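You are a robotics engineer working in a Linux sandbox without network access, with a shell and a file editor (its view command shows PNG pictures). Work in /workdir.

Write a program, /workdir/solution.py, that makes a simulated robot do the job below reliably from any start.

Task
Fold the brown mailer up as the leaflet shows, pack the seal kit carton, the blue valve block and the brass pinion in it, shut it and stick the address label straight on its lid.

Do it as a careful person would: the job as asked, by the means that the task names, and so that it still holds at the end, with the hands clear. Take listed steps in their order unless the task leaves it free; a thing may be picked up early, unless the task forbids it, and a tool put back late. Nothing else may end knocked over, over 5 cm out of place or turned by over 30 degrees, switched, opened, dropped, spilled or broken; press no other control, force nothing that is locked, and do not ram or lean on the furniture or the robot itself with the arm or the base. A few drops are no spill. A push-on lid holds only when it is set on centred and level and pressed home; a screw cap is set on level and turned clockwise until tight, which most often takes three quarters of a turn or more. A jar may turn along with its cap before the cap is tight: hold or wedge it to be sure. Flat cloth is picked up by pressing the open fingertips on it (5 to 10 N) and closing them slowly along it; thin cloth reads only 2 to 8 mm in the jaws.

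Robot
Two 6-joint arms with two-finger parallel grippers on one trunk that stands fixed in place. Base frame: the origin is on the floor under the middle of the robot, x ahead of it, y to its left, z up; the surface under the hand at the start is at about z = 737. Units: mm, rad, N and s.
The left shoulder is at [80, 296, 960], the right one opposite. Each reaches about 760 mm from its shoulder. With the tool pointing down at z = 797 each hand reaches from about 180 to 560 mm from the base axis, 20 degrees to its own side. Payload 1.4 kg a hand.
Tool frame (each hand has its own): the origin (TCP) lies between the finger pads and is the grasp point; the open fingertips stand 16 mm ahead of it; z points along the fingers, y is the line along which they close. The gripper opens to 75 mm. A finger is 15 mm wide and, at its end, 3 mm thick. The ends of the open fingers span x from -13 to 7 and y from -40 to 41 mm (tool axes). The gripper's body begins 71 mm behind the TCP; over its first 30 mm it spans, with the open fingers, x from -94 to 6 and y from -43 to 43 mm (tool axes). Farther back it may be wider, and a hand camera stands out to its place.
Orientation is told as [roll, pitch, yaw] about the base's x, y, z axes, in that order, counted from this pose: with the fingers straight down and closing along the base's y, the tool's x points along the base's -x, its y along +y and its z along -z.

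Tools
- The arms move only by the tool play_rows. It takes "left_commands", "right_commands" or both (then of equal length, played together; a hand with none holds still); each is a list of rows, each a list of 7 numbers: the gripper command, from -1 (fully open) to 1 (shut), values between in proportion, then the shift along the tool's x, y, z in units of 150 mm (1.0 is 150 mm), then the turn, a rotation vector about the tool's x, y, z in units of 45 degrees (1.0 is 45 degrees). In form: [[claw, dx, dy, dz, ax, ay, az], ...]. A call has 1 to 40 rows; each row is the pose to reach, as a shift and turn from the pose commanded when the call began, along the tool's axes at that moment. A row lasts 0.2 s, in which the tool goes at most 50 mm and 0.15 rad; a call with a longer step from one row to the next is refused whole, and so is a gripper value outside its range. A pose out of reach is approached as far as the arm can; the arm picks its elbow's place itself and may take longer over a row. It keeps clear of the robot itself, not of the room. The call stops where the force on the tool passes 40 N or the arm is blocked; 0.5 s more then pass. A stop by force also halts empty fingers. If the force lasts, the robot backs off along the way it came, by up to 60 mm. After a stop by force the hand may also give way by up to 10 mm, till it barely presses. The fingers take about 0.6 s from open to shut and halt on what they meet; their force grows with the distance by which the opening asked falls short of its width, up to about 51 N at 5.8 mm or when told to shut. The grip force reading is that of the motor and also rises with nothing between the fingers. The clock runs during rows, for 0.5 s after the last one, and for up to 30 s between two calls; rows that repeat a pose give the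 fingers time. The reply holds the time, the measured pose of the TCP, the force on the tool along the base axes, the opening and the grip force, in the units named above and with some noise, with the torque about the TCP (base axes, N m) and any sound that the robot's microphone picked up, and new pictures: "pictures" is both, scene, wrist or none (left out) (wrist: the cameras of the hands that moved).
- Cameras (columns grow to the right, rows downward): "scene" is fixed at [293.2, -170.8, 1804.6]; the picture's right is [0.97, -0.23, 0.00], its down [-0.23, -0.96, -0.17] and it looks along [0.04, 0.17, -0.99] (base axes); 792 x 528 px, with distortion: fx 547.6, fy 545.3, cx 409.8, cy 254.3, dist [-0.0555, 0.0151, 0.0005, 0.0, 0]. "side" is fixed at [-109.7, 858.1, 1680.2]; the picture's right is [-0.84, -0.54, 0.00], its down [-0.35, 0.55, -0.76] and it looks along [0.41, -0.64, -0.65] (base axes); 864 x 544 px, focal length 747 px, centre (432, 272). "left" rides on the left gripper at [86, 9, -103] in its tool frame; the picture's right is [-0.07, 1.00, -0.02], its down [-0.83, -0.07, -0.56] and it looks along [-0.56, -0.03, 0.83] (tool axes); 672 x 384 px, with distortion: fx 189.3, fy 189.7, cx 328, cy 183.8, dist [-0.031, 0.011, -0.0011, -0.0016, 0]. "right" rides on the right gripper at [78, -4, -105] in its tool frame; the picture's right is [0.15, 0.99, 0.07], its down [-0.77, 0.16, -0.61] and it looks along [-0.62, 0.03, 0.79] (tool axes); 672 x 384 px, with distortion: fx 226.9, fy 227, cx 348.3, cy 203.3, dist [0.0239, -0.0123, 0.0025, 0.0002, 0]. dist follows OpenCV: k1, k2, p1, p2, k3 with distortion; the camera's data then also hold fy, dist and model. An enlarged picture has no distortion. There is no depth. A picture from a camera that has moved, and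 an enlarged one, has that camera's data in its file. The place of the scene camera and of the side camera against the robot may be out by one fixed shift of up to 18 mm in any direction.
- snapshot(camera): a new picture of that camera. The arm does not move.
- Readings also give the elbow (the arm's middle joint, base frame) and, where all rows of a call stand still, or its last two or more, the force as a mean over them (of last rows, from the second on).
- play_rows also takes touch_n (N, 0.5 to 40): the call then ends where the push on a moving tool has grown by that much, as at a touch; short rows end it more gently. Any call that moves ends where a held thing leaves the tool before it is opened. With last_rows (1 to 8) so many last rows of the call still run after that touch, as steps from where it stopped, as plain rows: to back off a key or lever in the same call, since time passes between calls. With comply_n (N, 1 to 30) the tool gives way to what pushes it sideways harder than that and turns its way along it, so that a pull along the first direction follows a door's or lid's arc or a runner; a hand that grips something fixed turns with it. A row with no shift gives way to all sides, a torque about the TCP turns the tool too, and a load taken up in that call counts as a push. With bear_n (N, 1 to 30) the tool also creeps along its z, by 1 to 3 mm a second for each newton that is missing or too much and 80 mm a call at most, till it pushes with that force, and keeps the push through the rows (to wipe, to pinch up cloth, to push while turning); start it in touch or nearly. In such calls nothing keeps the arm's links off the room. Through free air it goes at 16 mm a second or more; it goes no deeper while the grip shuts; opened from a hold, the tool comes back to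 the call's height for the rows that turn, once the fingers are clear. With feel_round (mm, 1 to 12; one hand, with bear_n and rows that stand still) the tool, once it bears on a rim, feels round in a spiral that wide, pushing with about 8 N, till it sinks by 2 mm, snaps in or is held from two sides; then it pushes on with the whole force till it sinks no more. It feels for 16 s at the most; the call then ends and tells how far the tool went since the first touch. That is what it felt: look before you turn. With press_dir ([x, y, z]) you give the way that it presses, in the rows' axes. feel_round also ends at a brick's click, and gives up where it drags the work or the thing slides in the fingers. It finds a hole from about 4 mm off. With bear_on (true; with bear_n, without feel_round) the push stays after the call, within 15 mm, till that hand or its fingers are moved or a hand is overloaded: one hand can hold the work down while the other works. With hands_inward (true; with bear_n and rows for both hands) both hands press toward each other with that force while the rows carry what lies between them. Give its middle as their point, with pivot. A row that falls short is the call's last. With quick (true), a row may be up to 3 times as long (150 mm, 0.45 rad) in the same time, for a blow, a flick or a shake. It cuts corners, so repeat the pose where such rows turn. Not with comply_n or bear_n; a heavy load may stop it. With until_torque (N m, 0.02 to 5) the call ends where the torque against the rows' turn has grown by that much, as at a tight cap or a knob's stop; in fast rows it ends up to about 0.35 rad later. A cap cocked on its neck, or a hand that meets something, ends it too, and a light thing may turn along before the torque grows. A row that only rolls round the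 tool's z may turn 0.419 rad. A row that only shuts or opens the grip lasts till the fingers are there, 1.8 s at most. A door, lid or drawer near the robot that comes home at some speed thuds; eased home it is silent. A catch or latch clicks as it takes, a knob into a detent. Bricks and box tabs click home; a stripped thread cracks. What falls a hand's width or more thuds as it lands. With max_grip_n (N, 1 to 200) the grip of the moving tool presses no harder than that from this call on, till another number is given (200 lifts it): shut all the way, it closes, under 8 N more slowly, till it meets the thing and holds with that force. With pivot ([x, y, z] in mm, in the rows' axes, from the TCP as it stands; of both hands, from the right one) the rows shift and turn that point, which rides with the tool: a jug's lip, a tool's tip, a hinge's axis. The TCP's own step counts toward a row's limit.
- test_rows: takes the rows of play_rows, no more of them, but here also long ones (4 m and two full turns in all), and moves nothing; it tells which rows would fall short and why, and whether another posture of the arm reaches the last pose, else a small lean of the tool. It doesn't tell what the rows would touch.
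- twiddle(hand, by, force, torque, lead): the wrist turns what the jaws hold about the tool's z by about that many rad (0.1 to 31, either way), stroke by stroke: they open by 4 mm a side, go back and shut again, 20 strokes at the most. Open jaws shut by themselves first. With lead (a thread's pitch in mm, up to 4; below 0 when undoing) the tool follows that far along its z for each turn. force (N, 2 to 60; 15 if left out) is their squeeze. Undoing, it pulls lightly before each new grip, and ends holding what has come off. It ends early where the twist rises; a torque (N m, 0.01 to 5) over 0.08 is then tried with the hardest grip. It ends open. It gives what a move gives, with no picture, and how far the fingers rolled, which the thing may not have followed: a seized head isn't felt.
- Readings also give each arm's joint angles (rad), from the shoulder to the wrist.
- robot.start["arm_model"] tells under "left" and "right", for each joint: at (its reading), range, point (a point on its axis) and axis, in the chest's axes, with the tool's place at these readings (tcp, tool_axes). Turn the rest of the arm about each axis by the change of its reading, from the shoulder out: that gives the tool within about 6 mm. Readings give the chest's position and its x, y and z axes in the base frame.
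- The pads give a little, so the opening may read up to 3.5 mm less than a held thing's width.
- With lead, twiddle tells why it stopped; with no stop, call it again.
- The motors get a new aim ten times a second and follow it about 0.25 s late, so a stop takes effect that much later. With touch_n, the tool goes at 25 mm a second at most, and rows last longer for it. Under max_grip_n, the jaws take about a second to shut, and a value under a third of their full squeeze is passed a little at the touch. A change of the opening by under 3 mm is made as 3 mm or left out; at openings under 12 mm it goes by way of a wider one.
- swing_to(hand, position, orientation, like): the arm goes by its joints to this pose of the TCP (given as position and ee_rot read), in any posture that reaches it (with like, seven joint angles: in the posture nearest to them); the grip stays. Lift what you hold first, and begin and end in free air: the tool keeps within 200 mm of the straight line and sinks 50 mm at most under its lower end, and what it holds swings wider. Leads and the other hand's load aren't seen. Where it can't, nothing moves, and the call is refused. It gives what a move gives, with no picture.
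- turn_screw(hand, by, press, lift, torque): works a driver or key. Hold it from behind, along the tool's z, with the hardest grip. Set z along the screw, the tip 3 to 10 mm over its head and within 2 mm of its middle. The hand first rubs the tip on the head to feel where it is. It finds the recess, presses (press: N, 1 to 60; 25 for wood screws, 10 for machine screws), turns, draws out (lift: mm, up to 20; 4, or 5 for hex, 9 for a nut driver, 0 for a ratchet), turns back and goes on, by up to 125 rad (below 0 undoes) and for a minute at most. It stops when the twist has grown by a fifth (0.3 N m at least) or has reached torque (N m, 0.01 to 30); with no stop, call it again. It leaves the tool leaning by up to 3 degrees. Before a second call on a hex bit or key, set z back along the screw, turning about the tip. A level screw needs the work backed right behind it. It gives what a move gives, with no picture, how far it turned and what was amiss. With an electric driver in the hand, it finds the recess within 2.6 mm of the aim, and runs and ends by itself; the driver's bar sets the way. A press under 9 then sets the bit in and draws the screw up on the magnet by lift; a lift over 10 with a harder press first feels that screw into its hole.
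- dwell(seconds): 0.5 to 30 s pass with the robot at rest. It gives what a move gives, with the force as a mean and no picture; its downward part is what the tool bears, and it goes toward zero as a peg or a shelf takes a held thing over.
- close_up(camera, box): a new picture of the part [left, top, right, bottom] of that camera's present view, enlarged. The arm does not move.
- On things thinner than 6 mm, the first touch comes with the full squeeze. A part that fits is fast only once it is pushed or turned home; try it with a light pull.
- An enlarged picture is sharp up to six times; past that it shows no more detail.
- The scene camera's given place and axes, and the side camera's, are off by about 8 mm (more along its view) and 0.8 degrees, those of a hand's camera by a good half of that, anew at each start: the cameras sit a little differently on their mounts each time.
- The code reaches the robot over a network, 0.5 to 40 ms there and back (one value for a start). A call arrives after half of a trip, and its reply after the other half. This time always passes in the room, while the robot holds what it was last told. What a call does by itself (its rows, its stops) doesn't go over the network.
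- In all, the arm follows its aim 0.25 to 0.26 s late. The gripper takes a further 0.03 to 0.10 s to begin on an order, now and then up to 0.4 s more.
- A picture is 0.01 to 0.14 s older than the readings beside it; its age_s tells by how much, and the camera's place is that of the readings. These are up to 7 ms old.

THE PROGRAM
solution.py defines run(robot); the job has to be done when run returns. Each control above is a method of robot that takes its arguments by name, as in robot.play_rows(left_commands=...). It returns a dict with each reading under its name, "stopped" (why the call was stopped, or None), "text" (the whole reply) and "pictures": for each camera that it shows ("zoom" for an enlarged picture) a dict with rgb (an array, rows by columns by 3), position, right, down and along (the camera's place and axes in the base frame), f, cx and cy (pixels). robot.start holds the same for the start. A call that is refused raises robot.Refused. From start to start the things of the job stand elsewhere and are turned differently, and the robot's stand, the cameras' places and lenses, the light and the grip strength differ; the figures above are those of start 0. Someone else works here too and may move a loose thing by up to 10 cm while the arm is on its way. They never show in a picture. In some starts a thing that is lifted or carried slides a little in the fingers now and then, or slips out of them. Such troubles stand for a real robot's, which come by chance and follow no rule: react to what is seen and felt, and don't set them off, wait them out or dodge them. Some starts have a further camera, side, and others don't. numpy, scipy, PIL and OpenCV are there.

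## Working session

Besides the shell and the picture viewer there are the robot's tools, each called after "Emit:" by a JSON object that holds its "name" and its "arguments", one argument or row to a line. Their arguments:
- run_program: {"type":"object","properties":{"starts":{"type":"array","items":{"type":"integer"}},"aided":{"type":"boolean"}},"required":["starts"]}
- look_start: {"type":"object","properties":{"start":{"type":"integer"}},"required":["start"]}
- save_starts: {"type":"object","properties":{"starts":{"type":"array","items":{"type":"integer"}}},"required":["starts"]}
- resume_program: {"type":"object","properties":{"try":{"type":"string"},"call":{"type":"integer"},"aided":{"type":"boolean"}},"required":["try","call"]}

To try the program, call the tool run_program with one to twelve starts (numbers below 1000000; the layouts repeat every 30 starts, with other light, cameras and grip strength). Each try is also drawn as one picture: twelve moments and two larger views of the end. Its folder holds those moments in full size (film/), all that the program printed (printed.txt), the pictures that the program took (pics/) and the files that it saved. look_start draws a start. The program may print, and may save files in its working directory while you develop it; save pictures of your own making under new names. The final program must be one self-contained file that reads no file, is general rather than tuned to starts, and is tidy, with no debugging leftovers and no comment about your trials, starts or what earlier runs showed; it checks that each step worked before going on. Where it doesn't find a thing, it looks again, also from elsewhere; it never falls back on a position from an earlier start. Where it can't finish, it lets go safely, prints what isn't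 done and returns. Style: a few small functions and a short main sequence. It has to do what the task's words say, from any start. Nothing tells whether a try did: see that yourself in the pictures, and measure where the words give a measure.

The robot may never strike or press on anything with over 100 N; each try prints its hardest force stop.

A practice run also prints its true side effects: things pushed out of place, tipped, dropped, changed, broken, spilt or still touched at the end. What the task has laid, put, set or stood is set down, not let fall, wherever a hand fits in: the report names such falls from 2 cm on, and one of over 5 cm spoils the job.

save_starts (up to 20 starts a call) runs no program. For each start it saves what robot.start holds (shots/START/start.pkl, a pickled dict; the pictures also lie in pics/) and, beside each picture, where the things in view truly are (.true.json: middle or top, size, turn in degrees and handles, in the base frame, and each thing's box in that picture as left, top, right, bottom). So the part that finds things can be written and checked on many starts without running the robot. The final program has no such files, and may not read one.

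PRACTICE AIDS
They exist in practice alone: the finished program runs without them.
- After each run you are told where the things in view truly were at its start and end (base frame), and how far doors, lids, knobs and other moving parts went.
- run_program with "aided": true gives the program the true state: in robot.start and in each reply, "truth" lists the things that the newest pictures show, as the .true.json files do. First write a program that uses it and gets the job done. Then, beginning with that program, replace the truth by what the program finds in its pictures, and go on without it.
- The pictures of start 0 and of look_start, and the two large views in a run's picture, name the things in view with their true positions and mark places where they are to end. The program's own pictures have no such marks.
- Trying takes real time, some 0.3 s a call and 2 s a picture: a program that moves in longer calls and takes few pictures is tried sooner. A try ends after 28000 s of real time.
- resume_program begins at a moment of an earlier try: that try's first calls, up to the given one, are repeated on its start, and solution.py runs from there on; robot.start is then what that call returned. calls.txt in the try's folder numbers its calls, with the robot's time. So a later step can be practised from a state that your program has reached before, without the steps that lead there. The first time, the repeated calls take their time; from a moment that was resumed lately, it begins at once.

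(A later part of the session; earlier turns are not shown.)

View /workdir/pics/m.png

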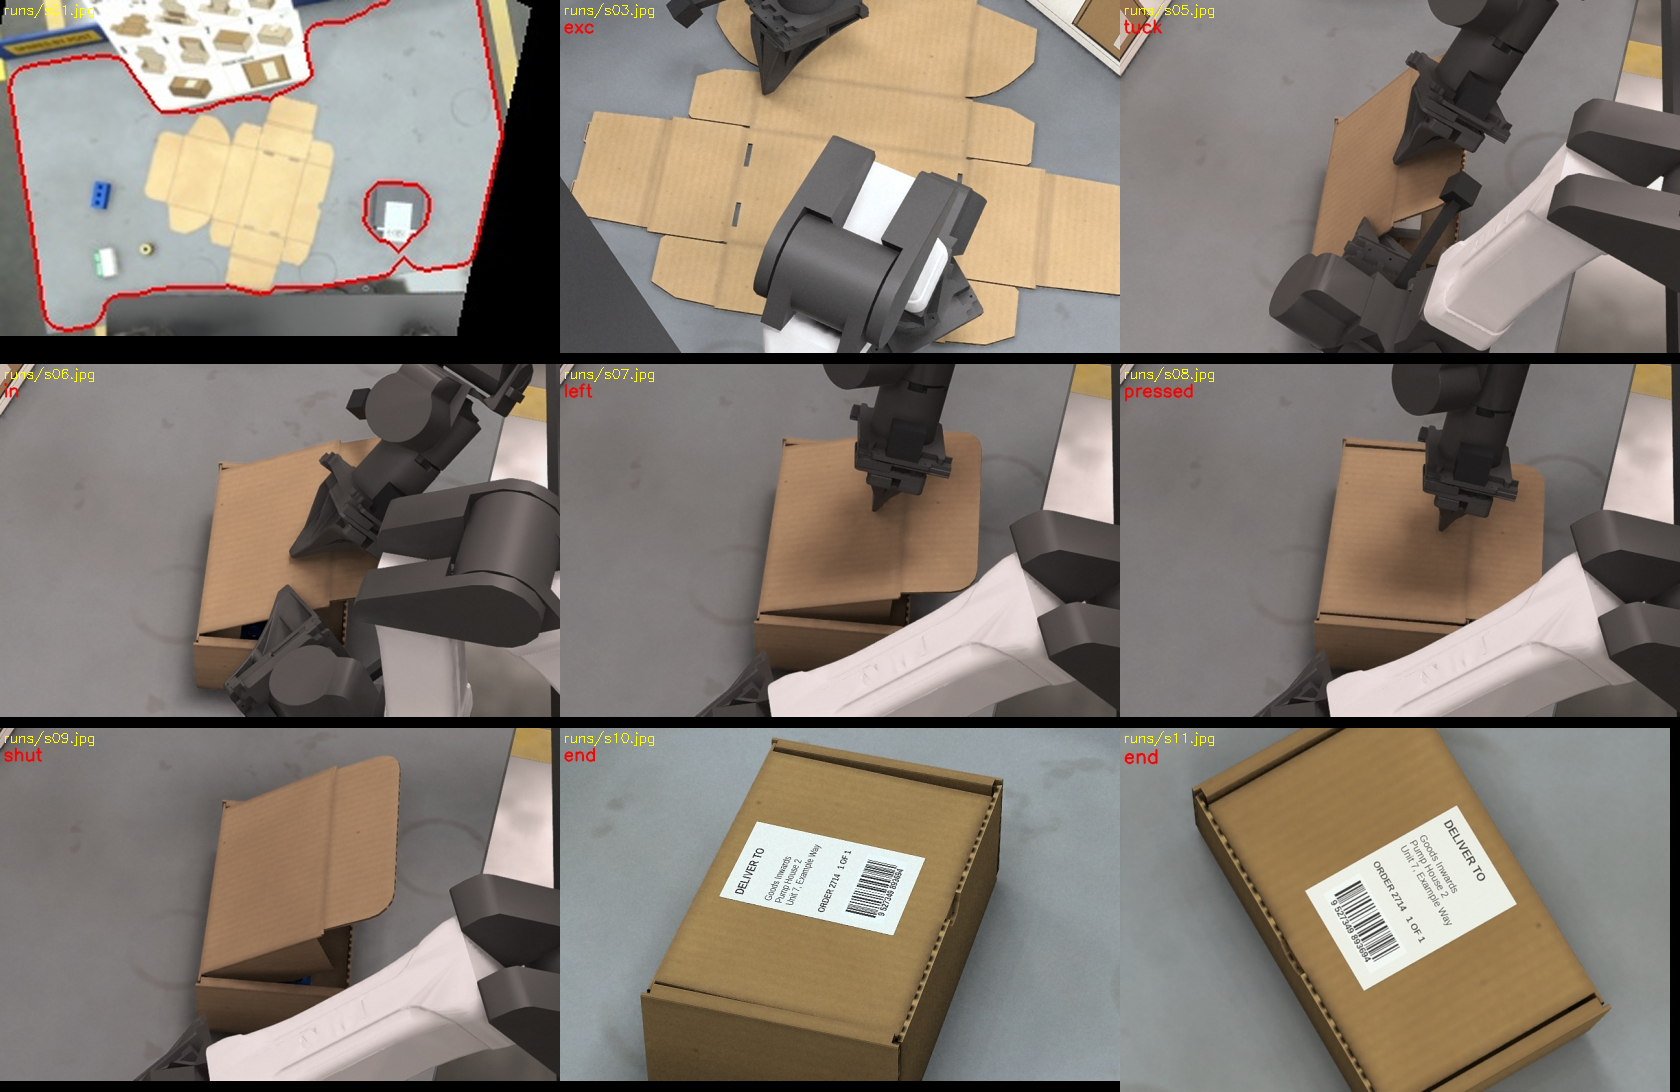

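```bash
cd /workdir && ls && wc -l src/*.py && cat mk
```

```text
__pycache__
ba.py
cal0.py
cal1.py
dry.py
ed.py
errs.pkl
exp
feas.py
feas2.py
fit0.py
geo.py
kin0.py
last
lay.py
lg
mk
mont.py
off.py
old
pics
runs
scan
shots
solution.py
src
start0
t.py
t2.py
tab.py
tops.pkl
  121 src/bench.py
  120 src/dev.py
  151 src/find.py
  221 src/fold.py
  115 src/kin.py
   70 src/label.py
   36 src/main.py
  136 src/model.py
  129 src/motion.py
  144 src/pack.py
  101 src/shut.py
  154 src/vision.py
 1498 total
#!/usr/bin/env python3
# mk exp.py [stop=STAGE] [from=RUN:STAGE]
import zlib,sys,os,base64,pickle
os.chdir('/workdir'); o=dict(a.split('=') for a in sys.argv[1:] if '=' in a); fs=[a for a in sys.argv[1:] if '=' not in a]
s=''.join(open(f).read() for f in [f'src/{n}.py' for n in 'kin motion model vision bench find fold pack shut label main dev'.split() if os.path.exists(f'src/{n}.py')]+fs)
res=None
if 'from' in o:
    run,st=o['from'].split(':'); b=open(f'runs/{run}/ck_{st}.pkl','rb').read(); res=(o.get('as',st),base64.b64encode(b).decode()); print('resume',run,'call',pickle.loads(zlib.decompress(b))['call'])
s+=f'\nRESUME={res!r}\nSTOP={o.get("stop")!r}\n'
open('solution.py','w').write(s); compile(s,'solution.py','exec'); os.system('date')
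```

```bash
cd /workdir && cat src/kin.py src/motion.py
```

```text
import re
from copy import deepcopy
from functools import partial

import cv2
import numpy as np
from scipy import ndimage
from scipy.spatial import cKDTree
from scipy.spatial.transform import Rotation

X, Y, Z = np.eye(3)
LEVEL = X + Y


class Failed(Exception):
    """A step could not be done."""


# ---------------------------------------------------------------- geometry

def vec(*a):
    return np.array(a, float)


def unit(v):
    return np.asarray(v) / np.linalg.norm(v, axis=-1, keepdims=True)


def dot(a, b):
    return (a * b).sum(-1)


def spin(degrees):
    """The matrix of a rotation vector given in degrees."""
    return cv2.Rodrigues(np.radians(degrees))[0]


def toward(a, b, degrees):
    """The direction that lies so many degrees from a toward b."""
    return a * np.cos(np.radians(degrees)) + b * np.sin(np.radians(degrees))


def attitude(pointing, camera_side):
    """Tool axes with the fingers along `pointing` and the hand camera toward `camera_side`."""
    z = unit(pointing)
    y = unit(np.cross(z, camera_side))
    return np.column_stack([np.cross(y, z), y, z])


# ---------------------------------------------------------------- arms

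DOWN = attitude(-Z, -X)
TIP = vec(-2, 0, 16)
STIFFNESS = vec(1400, 1400, 1400, 175, 175, 175)  # N mm for each degree
CHEST = vec(0, 0, 800), 0, (143, 390, 53)
JOINT_RANGE = np.array([[-148, 173], [-88, 118], [24, 175], [-88, 88], [-88, 88], [-118, 118]])


def shoulder(sign):
    return vec(60, 300 * sign, 960)


def joints(sign, p, R):
    """Joint angles in degrees that put the fingertips at these poses; sign is 1 for the left arm, -1 for the right."""
    wrist, (x, y, z) = p - R @ (TIP + (44, 0, 166.3)) - shoulder(sign), np.moveaxis(R, -1, 0)
    out = unit(wrist * LEVEL)
    across, pitch = out @ spin(-90 * Z), np.arctan2(-z @ Z, dot(z, out))
    r, h = dot(wrist, out) - 20 - 74 * np.cos(pitch), wrist @ Z + 74 * np.sin(pitch)
    upper, fore, d = 264, np.hypot(245, 60), np.clip(np.hypot(r, h), 20, 516.2)
    lift = np.arctan2(r, h) - np.arccos((upper ** 2 + d ** 2 - fore ** 2) / (2 * upper * d))
    elbow = np.pi - np.arccos((upper ** 2 + fore ** 2 - d ** 2) / (2 * upper * fore)) + np.arctan2(60, 245)
    return np.degrees([np.arctan2(out @ Y, out @ X), lift, elbow, pitch - lift - elbow + np.pi / 2,
                       np.arcsin(dot(z, across)), np.arctan2(dot(x, across), dot(y, across))]).T


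def chain(sign, q):
    """A point on each joint's axis, and the axes."""
    pan = spin(q[0] * Z)
    upper, fore, wrist = (pan @ spin(a * Y) for a in np.cumsum(q[1:4]) - (0, 90, 90))
    links = [shoulder(sign), pan @ (20, 0, 0), upper @ (0, 0, 264), fore @ (245, 0, 60), wrist @ (74, 0, 0), 0 * X]
    return np.cumsum(links, axis=0), np.array([Z, pan @ Y, pan @ Y, pan @ Y, wrist @ Z, wrist @ spin(q[4] * Z) @ X])


def bent(sign, p, R, bends):
    """Where a pose of the fingertips gets to when the joints turn on by `bends`."""
    points, axes = chain(sign, joints(sign, p, R))
    for point, axis, bend in zip(points[::-1], axes[::-1], bends[::-1]):
        turn = spin(axis * bend)
        p, R = point + turn @ (p - point), turn @ R
    return p, R


def leeway(sign, p, R):
    """Degrees that the joints have left at these poses; below zero a pose is out of reach."""
    q = joints(sign, p, R)
    stretch = 257 - 258 * np.cos(np.radians(q[..., 2] / 2 - 7))
    return np.minimum(np.minimum(q - JOINT_RANGE[:, 0], JOINT_RANGE[:, 1] - q).min(-1), stretch)


def skin(gap):
    """Points on a hand and its camera, from the fingertips and in the hand's axes."""
    half = [(x, gap / 2 + y, -d) for d, y, xs in ((0, 2, (-6, 6)), (36, 10, (-38, 8)), (72, 26, (-92, -43, 8))) for x in xs]
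    half += [(8, 44, -105), (-94, 44, -105), (112, 12, -138), (98, 12, -119), (94, 12, -153), (-12, 30, -200), (-72, 30, -200)]
    return np.vstack([half, np.multiply(half, (1, -1, 1))])


def outside(points, middle, heading, half):
    """How far the nearest of the points is from an upright block."""
    return (abs((points - middle) @ spin(heading * Z)) - half).max(-1).min(-1)


def room(blocks, sign, p, R, gap):
    """The leeway of the joints or, where that is less, half of the mm that the hand has to spare beside the blocks."""
    points = p[..., None, :] + skin(gap) @ np.swapaxes(R, -1, -2)
    return np.min([leeway(sign, p, R)] + [outside(points, *block) / 2 - 5 for block in blocks], axis=0)


def to(p=None, R=None, gap=None, force=0 * X, speed=150, wait=0):
    """A waypoint of the fingertips and the force they press with there; a pose or gap left out stays."""
    return p, R, gap, force, speed, wait


class Hand:
    """One arm. `at` and `axes` tell where its fingertips are; `p`, `R`, `gap` and `push` what they were told."""

    def __init__(self, side, reading):
        self.side, self.sign = side, 1 if side == "left" else -1
        self.error = np.zeros(17)  # joint zeros, shift and tilt of the shoulder, shift and turn of the camera
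        self.contact = 0 * X  # from the fingertips to where the hand presses, in its own axes
        self.read(reading)
        self.gap = self.width
        self.relax()

    def read(self, reading):
        R = Rotation.from_euler("xyz", reading[self.side + "_ee_rot"]).as_matrix() @ DOWN
        self.reading = reading[self.side + "_position"] + R @ TIP, R
        self.width = reading[self.side + "_grip_width"]

    def relax(self):
        self.aim, self.push = self.reading, 0 * X
        self.p, self.R = self.true(*self.aim)

    @property
    def at(self):
        return self.true(*self.reading)[0]

    @property
    def axes(self):
        return self.true(*self.reading)[1]

    @property
    def force(self):
        """What the fingertips press with, reckoned from how far the joints are bent."""
        q = joints(self.sign, *self.reading)
        points, axes = chain(self.sign, q)
        return np.linalg.pinv(np.cross(axes, self.reading[0] - points) / STIFFNESS[:, None]) @ (joints(self.sign, *self.aim) - q)

    def true(self, p, R):
        """The true pose that goes with one read from the motors."""
        p, R = bent(self.sign, p, R, self.error[:6])
        root, tilt = shoulder(self.sign), spin([*self.error[9:11], 0])
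        return root + self.error[6:9] + tilt @ (p - root), tilt @ R

    def aim_for(self, p, R, force):
        """The pose to tell the motors, so that the soft joints press with `force` at the true pose (p, R)."""
        root, tilt = shoulder(self.sign), spin([*self.error[9:11], 0])
        p, R = root + (p - root - self.error[6:9]) @ tilt, tilt.T @ R
        points, axes = chain(self.sign, joints(self.sign, p, R))
        return bent(self.sign, p, R, np.cross(axes, p + R @ self.contact - points) @ force / STIFFNESS - self.error[:6])

    def steps(self, waypoints):
        """One (place, axes, gap, force) for each row along the waypoints."""
        steps = [(self.p, self.R, self.gap, self.push)]
        for *goal, speed, wait in waypoints:
            p, R, gap, force = steps[-1]
            p1, R1, gap1, force1 = (old if new is None else new for old, new in zip(steps[-1], goal))
            turn = Rotation.from_matrix(R.T @ R1).as_rotvec(degrees=True)
            (a, A), (b, B) = self.aim_for(p, R, force), self.aim_for(p1, R1, force1)
            count = max(np.linalg.norm(p1 - p) / (0.2 * speed), np.linalg.norm(b - a) / 35,
                        Rotation.from_matrix(A.T @ B).magnitude() / 0.12, abs(gap1 - gap) / 25, 1)
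            for k in np.linspace(0, 1, int(np.ceil(count)) + 1)[1:]:
                steps.append((p + (p1 - p) * k, R @ spin(turn * k), gap + (gap1 - gap) * k, force + (force1 - force) * k))
            steps += steps[-1:] * round(wait / 0.2)
        return steps[1:]

    def row(self, p, R, gap, force):
        (p0, R0), (p, R) = self.aim, self.aim_for(p, R, force)
        shift = (p - R @ TIP - p0 + R0 @ TIP) @ R0 / 150
        turn = Rotation.from_matrix(R0.T @ R).as_rotvec(degrees=True) / 45
        return [float(v) for v in (np.clip(1 - gap / 37.5, -1, 1), *shift, *turn)]


class Arms:
    def __init__(self, robot):
        self.robot, self.heard = robot, ""
        self.left, self.right = self.hands = [Hand(side, robot.start) for side in ("left", "right")]

    def note(self, reply):
        """Takes the readings from a reply. A thing that leaves the fingers shows in their width, so that stop is let pass."""
        self.heard += reply["text"]
        trouble = reply["stopped"] or "out of reach" in reply["text"] and "a pose was out of reach"
        for hand in self.hands:
            hand.read(reply)
            if trouble:
                hand.relax()
        if trouble and "left the tool" not in trouble:
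            raise Failed(trouble)

    def swing(self, hand, p, R):
        """Goes through free air by the joints."""
        place, axes = aim = hand.aim_for(p, R, 0 * X)
        angles = Rotation.from_matrix(axes @ DOWN).as_euler("xyz")
        self.note(self.robot.swing_to(hand=hand.side, position=(place - axes @ TIP).tolist(), orientation=angles.tolist()))
        hand.p, hand.R, hand.push, hand.aim = p, R, 0 * X, aim

    def move(self, paths, **options):
        """Plays {hand: waypoints} together."""
        self.play({hand: hand.steps(path) for hand, path in paths.items()}, **options)

    def play(self, steps, **options):
        count = min(max(map(len, steps.values())), 40)
        part = {hand: steps.get(hand) or hand.steps([to(force=None)]) for hand in self.hands}
        part = {hand: (s + s[-1:] * count)[:count] for hand, s in part.items()}
        reply = self.robot.play_rows(**{h.side + "_commands": [h.row(*step) for step in s] for h, s in part.items()}, **options)
        for hand, s in part.items():
            hand.p, hand.R, hand.gap, hand.push = s[-1]
            hand.aim = hand.aim_for(hand.p, hand.R, hand.push)
        self.note(reply)
        rest = {hand: s[count:] for hand, s in steps.items()}
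        if reply["stopped"]:
            log('stop', reply["stopped"][:60])  #DEV
            row = int(re.search(r"row (\d+)", reply["stopped"])[1])
            rest = {hand: hand.steps([to(*s[row - 1])]) + steps.get(hand, [])[row:] for hand, s in part.items()}
        if any(rest.values()):
            self.play(rest, **options)

    def go(self, hand, *waypoints, **options):
        self.move({hand: waypoints}, **options)

    def settle(self, hand):
        """Makes up for what friction keeps a free hand short of its goal, and returns that much."""
        short = hand.p - hand.at
        self.go(hand, to(hand.p + short))
        return short
```

```bash
cd /workdir && cat src/model.py src/vision.py src/bench.py
```

```text
# ---------------------------------------------------------------- the mailer

def blank():
    """The panels of the flat blank: name -> (parent, the way it lies from its crease, crease, outline).
    x runs from the middle of the floor toward the lid, y to the left."""
    def across(*half):
        return np.array(half + tuple((x, -y) for x, y in half[::-1]))

    def along(*half):
        return np.array(half + tuple((-x, y) for x, y in half[::-1]))

    panels = {"floor": (None, X, 0, across((-66.5, 108.3), (66.5, 108.3))),
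              "front": ("floor", -X, 66.5, across((-138.4, 105), (-66.5, 105))),
              "back": ("floor", X, 66.5, across((66.5, 105), (139.4, 105))),
              "lid": ("back", X, 139.4, across((139.4, 97), (268.5, 97))),
              "tuck": ("lid", X, 268.5, across((268.5, 92.3), (315.6, 92.3), (329.7, 85.8), (335.6, 72.5)))}
    ear = np.array([(69.5, 105), (69.5, 166.6), (120.8, 166.6), (134.3, 141.5), (136.7, 105)])
    wing = np.array([(141.5, 97), (146.6, 114.9), (157, 130.4), (175.8, 147), (196.7, 160.3), (239.6, 160.3), (262, 97)])
    for side, s in ("left", 1), ("right", -1):
        panels[side + " front ear"] = "front", s * Y, 105, ear * (-1, s)
        panels[side + " back ear"] = "back", s * Y, 105, ear * (1, s)
        panels[side + " wing"] = "lid", s * Y, 97, wing * (1, s)
        panels[side + " outer"] = "floor", s * Y, 108.3, along((67.4, 108.3), (67.4, 181.3)) * (1, s)
        panels[side + " top"] = side + " outer", s * Y, 181.3, along((63.6, 181.3), (63.4, 188)) * (1, s)
        panels[side + " inner"] = side + " top", s * Y, 188, along((63.4, 188), (60.5, 258.4)) * (1, s)
    return panels


PANELS = blank()


class Mailer:
    """Where the mailer lies (x, y, the table's height, heading) and how far each crease is folded."""
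    thickness = 2

    def __init__(self, *pose):
        self.pose = vec(*pose)
        self.fold = {name: np.zeros(1) for name in PANELS}

    @property
    def R(self):
        return spin(self.pose[3] * Z)

    def __call__(self, *p):
        """From the mailer's axes to the robot's."""
        return self.pose[:3] + np.squeeze(p) @ self.R.T

    def local(self, p):
        return (p - self.pose[:3]) @ self.R

    def placed(self, sign, p, R, gap=None, force=0 * X, *rest):
        """Takes a waypoint from the mailer's axes, with y counted toward the hand's own side, to the robot's."""
        mirror = vec(1, sign, 1)
        axes = self.R * mirror
        return (None if p is None else self(p * mirror), None if R is None else axes @ R * mirror, gap, axes @ force, *rest)

    def folded(self, degrees, *names):
        for name in names:
            self.fold[name][:] = degrees

    def frames(self):
        """For each panel the axes and the origin that carry it from the flat blank to its place."""
        frames = {None: (self.R, self(0, 0, 1.5))}
        for name, (parent, out, crease, _) in PANELS.items():
            R, origin = frames[parent]
            turned = R @ spin(vec(out[1], -out[0], 0) * self.fold[name])
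            frames[name] = turned, origin + (R - turned) @ out * crease
        return frames

    def faces(self):
        """Each panel's corners and normal."""
        frames = self.frames()
        return [(frames[name][1] + panel[3] @ frames[name][0].T[:2], frames[name][0][:, 2]) for name, panel in PANELS.items()]

    def pattern(self):
        faces = [(self.local(corners), CARD) for corners, _ in self.faces()]
        return np.median([corners[:, 2].max() for corners, _ in faces]), 8, faces

    @staticmethod
    def edges(brown, light):
        """How much each point along some outward lines of pixels looks like the card's edge."""
        card = brown[:, :-12] > np.nanpercentile(np.append(brown[:, 0], 0.4), 65) - 0.15
        return (brown[:, 4:-8] - brown[:, 8:-4]) * card * (light[:, 12:] > 0.45 * light[:, :-12])


class Label:
    """Where the label lies: its middle, and the heading of its long side."""
    thickness = 0

    def __init__(self, *pose):
        self.pose = vec(*pose)

    def faces(self):
        return [(self.pose[:3] + oblong(-48, 48, -32, 32, 0) @ spin(self.pose[3] * Z).T, Z)]

    @staticmethod
    def edges(brown, light):
        return np.log(light[:, 4:-8] / light[:, 8:-4])


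def oblong(x0, x1, y0, y1, z):
    return vec((x0, y0, z), (x1, y0, z), (x1, y1, z), (x0, y1, z))


def covered(faces, eye, points):
    """Which rays from the eye through these points meet one of the faces."""
    hit = np.zeros(len(points), bool)
    for corners, normal in faces:
        depth = (corners[0] - eye) @ normal / ((points - eye) @ normal + 1e-9)
        inward = np.cross(normal, np.roll(corners, -1, 0) - corners)
        sides = (eye + (points - eye) * depth[:, None]) @ inward.T - (corners * inward).sum(1)
        hit |= (depth > 0) & ((sides >= 0).all(1) | (sides <= 0).all(1))
    return hit


def silhouette(faces, eye, thickness):
    """Points of the faces' edges that stand against the background, as weights of the corners;
    also the shift from the middle of the card to its skin, and the directions along and out of the edges."""
    corners = np.vstack([c for c, _ in faces])
    rows, first, pick = [], 0, np.eye(len(corners))
    for face, normal in faces:
        for i in range(len(face)):
            a, b = first + i, first + (i + 1) % len(face)
            edge = corners[b] - corners[a]
            out = unit(np.cross(edge, corners[a] - eye))
            out *= np.sign(out @ (corners[a] - face.mean(0)))
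            rest = normal * np.sign(normal @ out) * thickness / 2, unit(edge), out
            for k in np.linspace(0, 1, int(np.linalg.norm(edge) / 4) + 2)[1:-1]:
                rows.append((pick[a] * (1 - k) + pick[b] * k, *rest))
        first += len(face)
    weights, skin, along, out = map(np.array, zip(*rows))
    points = weights @ corners
    free = ~covered(faces, eye, points + out) & ~covered(faces, eye, points + 4 * out)
    return weights[free], skin[free], along[free], out[free]


# ---------------------------------------------------------------- seeing

ARM_SPREAD = vec(1, 1, 1, 3, 3, 3, 10, 5, 3, 0.8, 0.8, 4, 4, 4, 0.3, 0.3, 0.3)
SCENE_SPREAD = vec(10, 10, 12, 0.6, 0.6, 0.6)


class View:
    """A picture. Its camera's place is put right by `error`, which may get better known later."""

    def __init__(self, picture, error, hand=None):
        self.data, self.error, self.hand, self.reading = picture, error, hand, hand and hand.reading
        self.rgb = cv2.GaussianBlur(picture["rgb"].astype("f"), (0, 0), 0.8)
        self.light = self.rgb.mean(2)
        self.brown = (self.rgb[..., 0] - self.rgb[..., 2]) / (self.light + 20)

    def camera(self):
        eye, axes = self.data["position"], np.column_stack([self.data[k] for k in ("right", "down", "along")])
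        if not self.hand:
            return eye + self.error[:3], spin(self.error[3:]) @ axes
        (p0, R0), (p, R) = self.reading, self.hand.true(*self.reading)
        return p + R @ ((eye - p0) @ R0 + self.error[11:14]), R @ spin(self.error[14:]) @ R0.T @ axes

    def pixels(self, points):
        (eye, axes), lens = self.camera(), self.data
        d = (points - eye) @ axes
        x, y = np.moveaxis(d[..., :2] / np.maximum(d[..., 2:], 1), -1, 0).clip(-9, 9)
        r, (k1, k2, p1, p2, k3) = np.minimum(x * x + y * y, 6), lens.get("dist", np.zeros(5))
        bulge = 1 + r * (k1 + r * (k2 + r * k3))
        return np.stack([lens["cx"] + lens["f"] * (x * bulge + 2 * p1 * x * y + p2 * (r + 2 * x * x)),
                         lens["cy"] + lens.get("fy", lens["f"]) * (y * bulge + p1 * (r + 2 * y * y) + 2 * p2 * x * y)], -1)


def sample(image, pixels):
    return cv2.remap(image, pixels.astype("f"), None, cv2.INTER_LINEAR, borderValue=(np.nan,) * 3)


def match_edges(view, thing, reach):
    """Pairs the thing's silhouette with the edges that the picture shows within `reach` pixels of it.
    Returns a function of the thing's corners that tells by how many pixels each pair misses."""
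    faces = thing.faces()
    weights, skin, along, out = silhouette(faces, view.camera()[0], thing.thickness)
    points = weights @ np.vstack([c for c, _ in faces]) + skin
    here, ahead, outside = view.pixels(np.array([points, points + along, points + out]))
    normal = unit((ahead - here)[:, ::-1] * (1, -1) + 1e-9)
    normal *= np.sign((normal * (outside - here)).sum(1))[:, None]
    offsets = np.arange(-reach - 3, reach + 3.1, 0.5)
    lines = here[:, None] + offsets[:, None] * normal[:, None]
    step = np.nan_to_num(thing.edges(sample(view.brown, lines), sample(view.light, lines)))
    found = step.max(1) > 0.07
    goal = (here * normal).sum(1) + offsets[6:-6][step.argmax(1)]
    return lambda corners: ((view.pixels(weights @ corners + skin) * normal).sum(1) - goal)[found]


def match_fingertips(views):
    """The same for a hand's open fingertips: they are what stays dark in all of its pictures."""
    view, light = views[0], np.max([v.light for v in views], axis=0)

    def tips(back=0):
        p, R = view.hand.true(*view.reading)
        return view.pixels(p + np.array([(6, 39, -back), (6, -39, -back)]) @ R.T)

    seen = []
    for tip, root in zip(tips(), tips(20)):
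        near = tip + np.moveaxis(np.mgrid[-22:22:0.25, -22:22:0.25], 0, -1)
        patch = sample(light, near)
        dark = near[patch < np.percentile(patch, (3, 50)).mean()]
        ahead = dark @ unit(tip - root)
        seen.append(dark[ahead > ahead.max() - 2].mean(0))
    return lambda corners: np.tile((tips() - seen).ravel(), 100)


def align(views, thing, unknowns, reach=24, also=()):
    """Tunes the unknowns, given as (array, spread), until the thing's silhouette fits the pictures.
    Returns how many points of it lie on an edge in the end."""
    spread = np.concatenate([np.broadcast_to(s, len(a)) for a, s in unknowns])
    start = np.concatenate([a for a, _ in unknowns])

    def misses(change):
        values = iter(start + change * spread)
        for array, _ in unknowns:
            array[:] = [next(values) for _ in array]
        corners = np.vstack([c for c, _ in thing.faces()])
        return np.concatenate([match(corners) for match in matches])

    change, nudges = np.zeros(len(start)), np.eye(len(start))
    for width in np.geomspace(reach, 3, 7).round():
        matches = [match_edges(view, thing, width) for view in views] + list(also)
        miss = misses(change)
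        slope = np.column_stack([misses(change + 0.01 * nudge) - miss for nudge in nudges]) / 0.01
        step = 0 * change
        for _ in range(6):
            weighted = slope.T / (1 + ((miss + slope @ step) * 4 / width) ** 2) / (10 * width)
            step = -np.linalg.solve(weighted @ slope + nudges, weighted @ miss + change)
        change += step
        miss = misses(change)
    return (abs(miss) < 1.5).sum()


def solid(outline, height, sides, top):
    return [(oblong(*outline, height * k), colour) for k, colour in ((0, sides), (0.5, sides), (1, top))]


# How the things look on a table that is GREY: height, mm for each pixel, and coloured faces.
GREY, CARD = vec(150, 150, 150), vec(190, 155, 110)
CIRCLE = np.array([toward(X, Y, a) for a in range(0, 360, 20)])
PATTERNS = {
    "label": (75, 4, [(oblong(-24, 94, -60, 60, 75), (70, 70, 70)), (oblong(-48, 48, -32, 32, 75), (185, 185, 182))]),
    "carton": (16, 2.5, solid((-35, 35, -23, 23), 16, (105, 103, 98), (190, 190, 185)) + [(oblong(-35, 35, 6, 23, 16), (85, 150, 105))]),
    "block": (16, 2.5, solid((-33, 33, -16, 16), 16, (20, 55, 125), (30, 85, 170))),
    "pinion": (16, 2.5, [(17 * CIRCLE, (85, 72, 50)), (17 * CIRCLE + 16 * Z, (130, 110, 75))])}


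def ground(middle, length, width, step):
    """A level grid of points around `middle`."""
    return middle + np.moveaxis(np.mgrid[-length / 2:length / 2:step, -width / 2:width / 2:step, :1][..., 0], 0, -1)


def table_colour(view, grid):
    pixels = view.pixels(grid)
    brown = sample(view.brown, pixels)
    return np.nanmedian(sample(view.rgb, pixels)[brown < np.nanpercentile(brown, 30) + 0.15], axis=0)


def contrast(rgb, table):
    """How colours differ from the table's: lighter, warmer, greener, and in all. Great differences level off at 1."""
    shades = np.nan_to_num(np.log((rgb + 15) / (table + 15)), nan=-1) @ vec((0.3, 0.3, 0.3), (1, 0, -1), (-1, 2, -1)).T
    size = np.linalg.norm(shades, axis=-1, keepdims=True)
    return (np.dstack([shades, size]) / np.hypot(size, 0.3)).astype("f")


def spot(view, pattern, middle, length, width, turns=range(0, 360, 12), under=GREY):
    """Seeks a thing on a part of the table. Returns how well it matches (1 at best), its place and its heading."""
    height, coarse, faces = pattern
    for step in coarse, coarse / 2.5:
        eye = view.camera()[0] - middle
        r = int((max(np.linalg.norm(corners[:, :2], axis=1).max() for corners, _ in faces) + 6 * coarse) / step)
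        grid, found = ground(middle + height * Z, length + 2 * r * step, width + 2 * r * step, step), []
        seen = contrast(sample(view.rgb, view.pixels(grid)), table_colour(view, grid[::2, ::2]))
        for angle in turns:
            drawn = np.tile(under, (2 * r + 1, 2 * r + 1, 1))
            for corners, colour in faces:
                rays = corners @ spin(angle * Z).T - eye
                outline = (eye + rays * (height - eye[2]) / rays[:, 2:])[:, 1::-1] / step + r
                cv2.fillPoly(drawn, [np.int32(outline * 16)], tuple(colour), shift=4)
            ideal = contrast(drawn, under)
            near = ndimage.distance_transform_edt(ideal[..., 3] == 0) * step < 5.5 * coarse
            match = (2 * cv2.matchTemplate(seen, ideal, cv2.TM_CCORR)
                     - cv2.matchTemplate((seen ** 2).sum(2), near.astype("f"), cv2.TM_CCORR)) / (ideal ** 2).sum()
            found.append((match.max(), grid[r:-r, r:-r].reshape(-1, 3)[match.argmax()] - height * Z, angle))
        score, middle, heading = max(found, key=lambda f: f[0])
        length, width, turns = 6 * coarse, 6 * coarse, heading + np.arange(-8, 9)
    return score, middle, (heading + 180) % 360 - 180


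# ---------------------------------------------------------------- the work bench

TABLE = ground(vec(500, 50, 0), 900, 1500, 5)


class Bench(Arms):
    """The arms together with the cameras and with what is known of the things."""

    def __init__(self, robot):
        super().__init__(robot)
        self.box, self.label, self.parts, self.plan = Mailer(380, 0, 740, 0), None, {}, {}
        self.scene_error, self.blocks, self.free_top = np.zeros(6), [CHEST], None

    def view(self, hand):
        reply = self.robot.snapshot(camera=hand.side)
        return View(reply["pictures"][hand.side], hand.error, hand)

    def overview(self, middle=None, radius=None):
        """The scene camera's picture: all of it, or enlarged around a place."""
        if middle is None:
            return View(self.robot.snapshot(camera="scene")["pictures"]["scene"], self.scene_error)
        whole = View(self.robot.start["pictures"]["scene"], self.scene_error)
        ring = whole.pixels(middle + radius * CIRCLE)
        part = np.clip([ring.min(0), ring.max(0)], 0, whole.light.shape[::-1]).astype(int)
        return View(self.robot.close_up(camera="scene", box=part.ravel().tolist())["pictures"]["zoom"], self.scene_error)

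    def locate(self):
        """Sees where the mailer has got to and how its creases stand. Returns the picture."""
        for span in 0, 300, 600:
            box = deepcopy(self.box)
            if span:
                self.park()
                turns = box.pose[3] + np.arange(-60, 61, 12)
                box.pose[:] = np.append(*spot(self.overview(), box.pattern(), box.pose[:3], span, span, turns)[1:])
            view = self.overview(box(60, 0, 0), 340)
            keep(self, view)  #DEV
            count = align([view], box, [(box.pose, (20, 20, 0, 6))] + [(angle, 8) for angle in box.fold.values() if angle % 90])
            located(self, view, count / len(silhouette(box.faces(), view.camera()[0], 0)[0]), box)  #DEV
            if count > 0.55 * len(silhouette(box.faces(), view.camera()[0], 0)[0]):
                self.box = box
                return view
        raise Failed("the mailer is not to be seen as it should be")

    def check_folds(self):
        """Sees to it that no card shows any more where the folded panels lay."""
        view, points = self.locate(), self.box(ground(100 * X, 480, 520, 5).reshape(-1, 3))
        brown = sample(view.brown, view.pixels(points)[None])[0]
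        card = [covered(self.box.faces(), view.camera()[0], points + 8 * way) for way in CIRCLE[::3]]
        bare = covered(Mailer(*self.box.pose).faces(), self.box(1e4 * Z), points) & ~np.any(card, 0) & (self.inland(points) > 10)
        limit = (np.nanmedian(brown[np.all(card, 0)]) + np.nanmedian(brown[~np.any(card, 0)])) / 2
        log('  stray', 25 * (brown[bare] > limit).sum())  #DEV
        self.expect(25 * (brown[bare] > limit).sum() < 1800, "a flap has not stayed folded")

    def inland(self, points):
        """How far points are from the table's edge and from whatever stands on it for good."""
        return ndimage.map_coordinates(self.free_top, np.moveaxis(points - TABLE[0, 0], -1, 0)[:2] / 5, order=1, cval=-99)

    def easiest(self, hand, places, attitudes, gap, enough=15, blocks=()):
        """The room and the attitude of the first choice that has enough of it at all these places, or else the most."""
        rooms = [min(enough, *(room([*self.blocks, *blocks], hand.sign, p, R, gap) for p in places)) for R in attitudes]
        return max(rooms), attitudes[np.argmax(rooms)]

    def work(self, hand, *waypoints, **options):
        """Plays waypoints given in the mailer's axes. If the other hand holds it down, that one braces against the push."""
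        steps, other = {hand: hand.steps(self.box.placed(hand.sign, *w) for w in waypoints)}, self.other(hand)
        if other.push[2] < -5:
            steps[other] = [(other.p, other.R, other.gap, other.push * Z - 0.65 * force * LEVEL) for *_, force in steps[hand]]
        self.play(steps, **options)

    def other(self, hand):
        return self.right if hand is self.left else self.left

    def reach(self, hand, p, R):
        self.swing(hand, *self.box.placed(hand.sign, p, R)[:2])

    def where(self, hand):
        return self.box.local(hand.at) * (1, hand.sign, 1)

    def meets(self, hand):
        """Whether something stands against the hand's push."""
        return hand.force @ unit(hand.push) > 1.6

    def pinches(self, hand, least, most, what):
        self.expect(least < hand.width < most, f"the fingers are {hand.width:.0f} mm apart on {what}")

    def park(self, *hands):
        for hand in hands or self.hands:
            aside = vec(0, 540 * hand.sign, 960)
            if not np.allclose(hand.p, aside):
                self.swing(hand, aside, attitude(-Z, -Y * hand.sign))

    def expect(self, condition, complaint):
        if not condition:
            raise Failed(complaint)


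class Rehearsal(Bench):
    """Goes through the steps in thought only, and notes the hands' poses in the mailer's axes."""

    def __init__(self, bench):
        super().__init__(bench.robot)
        self.label, self.blocks, self.poses = bench.label, bench.blocks, {}

    def play(self, steps, **options):
        for hand in steps:
            for hand.p, hand.R, hand.gap, hand.push in steps[hand]:
                hand.reading = hand.p, hand.R
                for p, R in hand.reading, hand.aim_for(hand.p, hand.R, hand.push):
                    roughly = hand.sign, *p // 12, *R.ravel() // 0.15, hand.gap // 15
                    self.poses[roughly] = hand.sign, self.box.local(p), R, hand.gap

    def swing(self, hand, p, R):
        self.play({hand: [(p, R, hand.gap, 0 * X)]})

    def meets(self, hand):
        return True

    def expect(self, condition, complaint):
        pass
```

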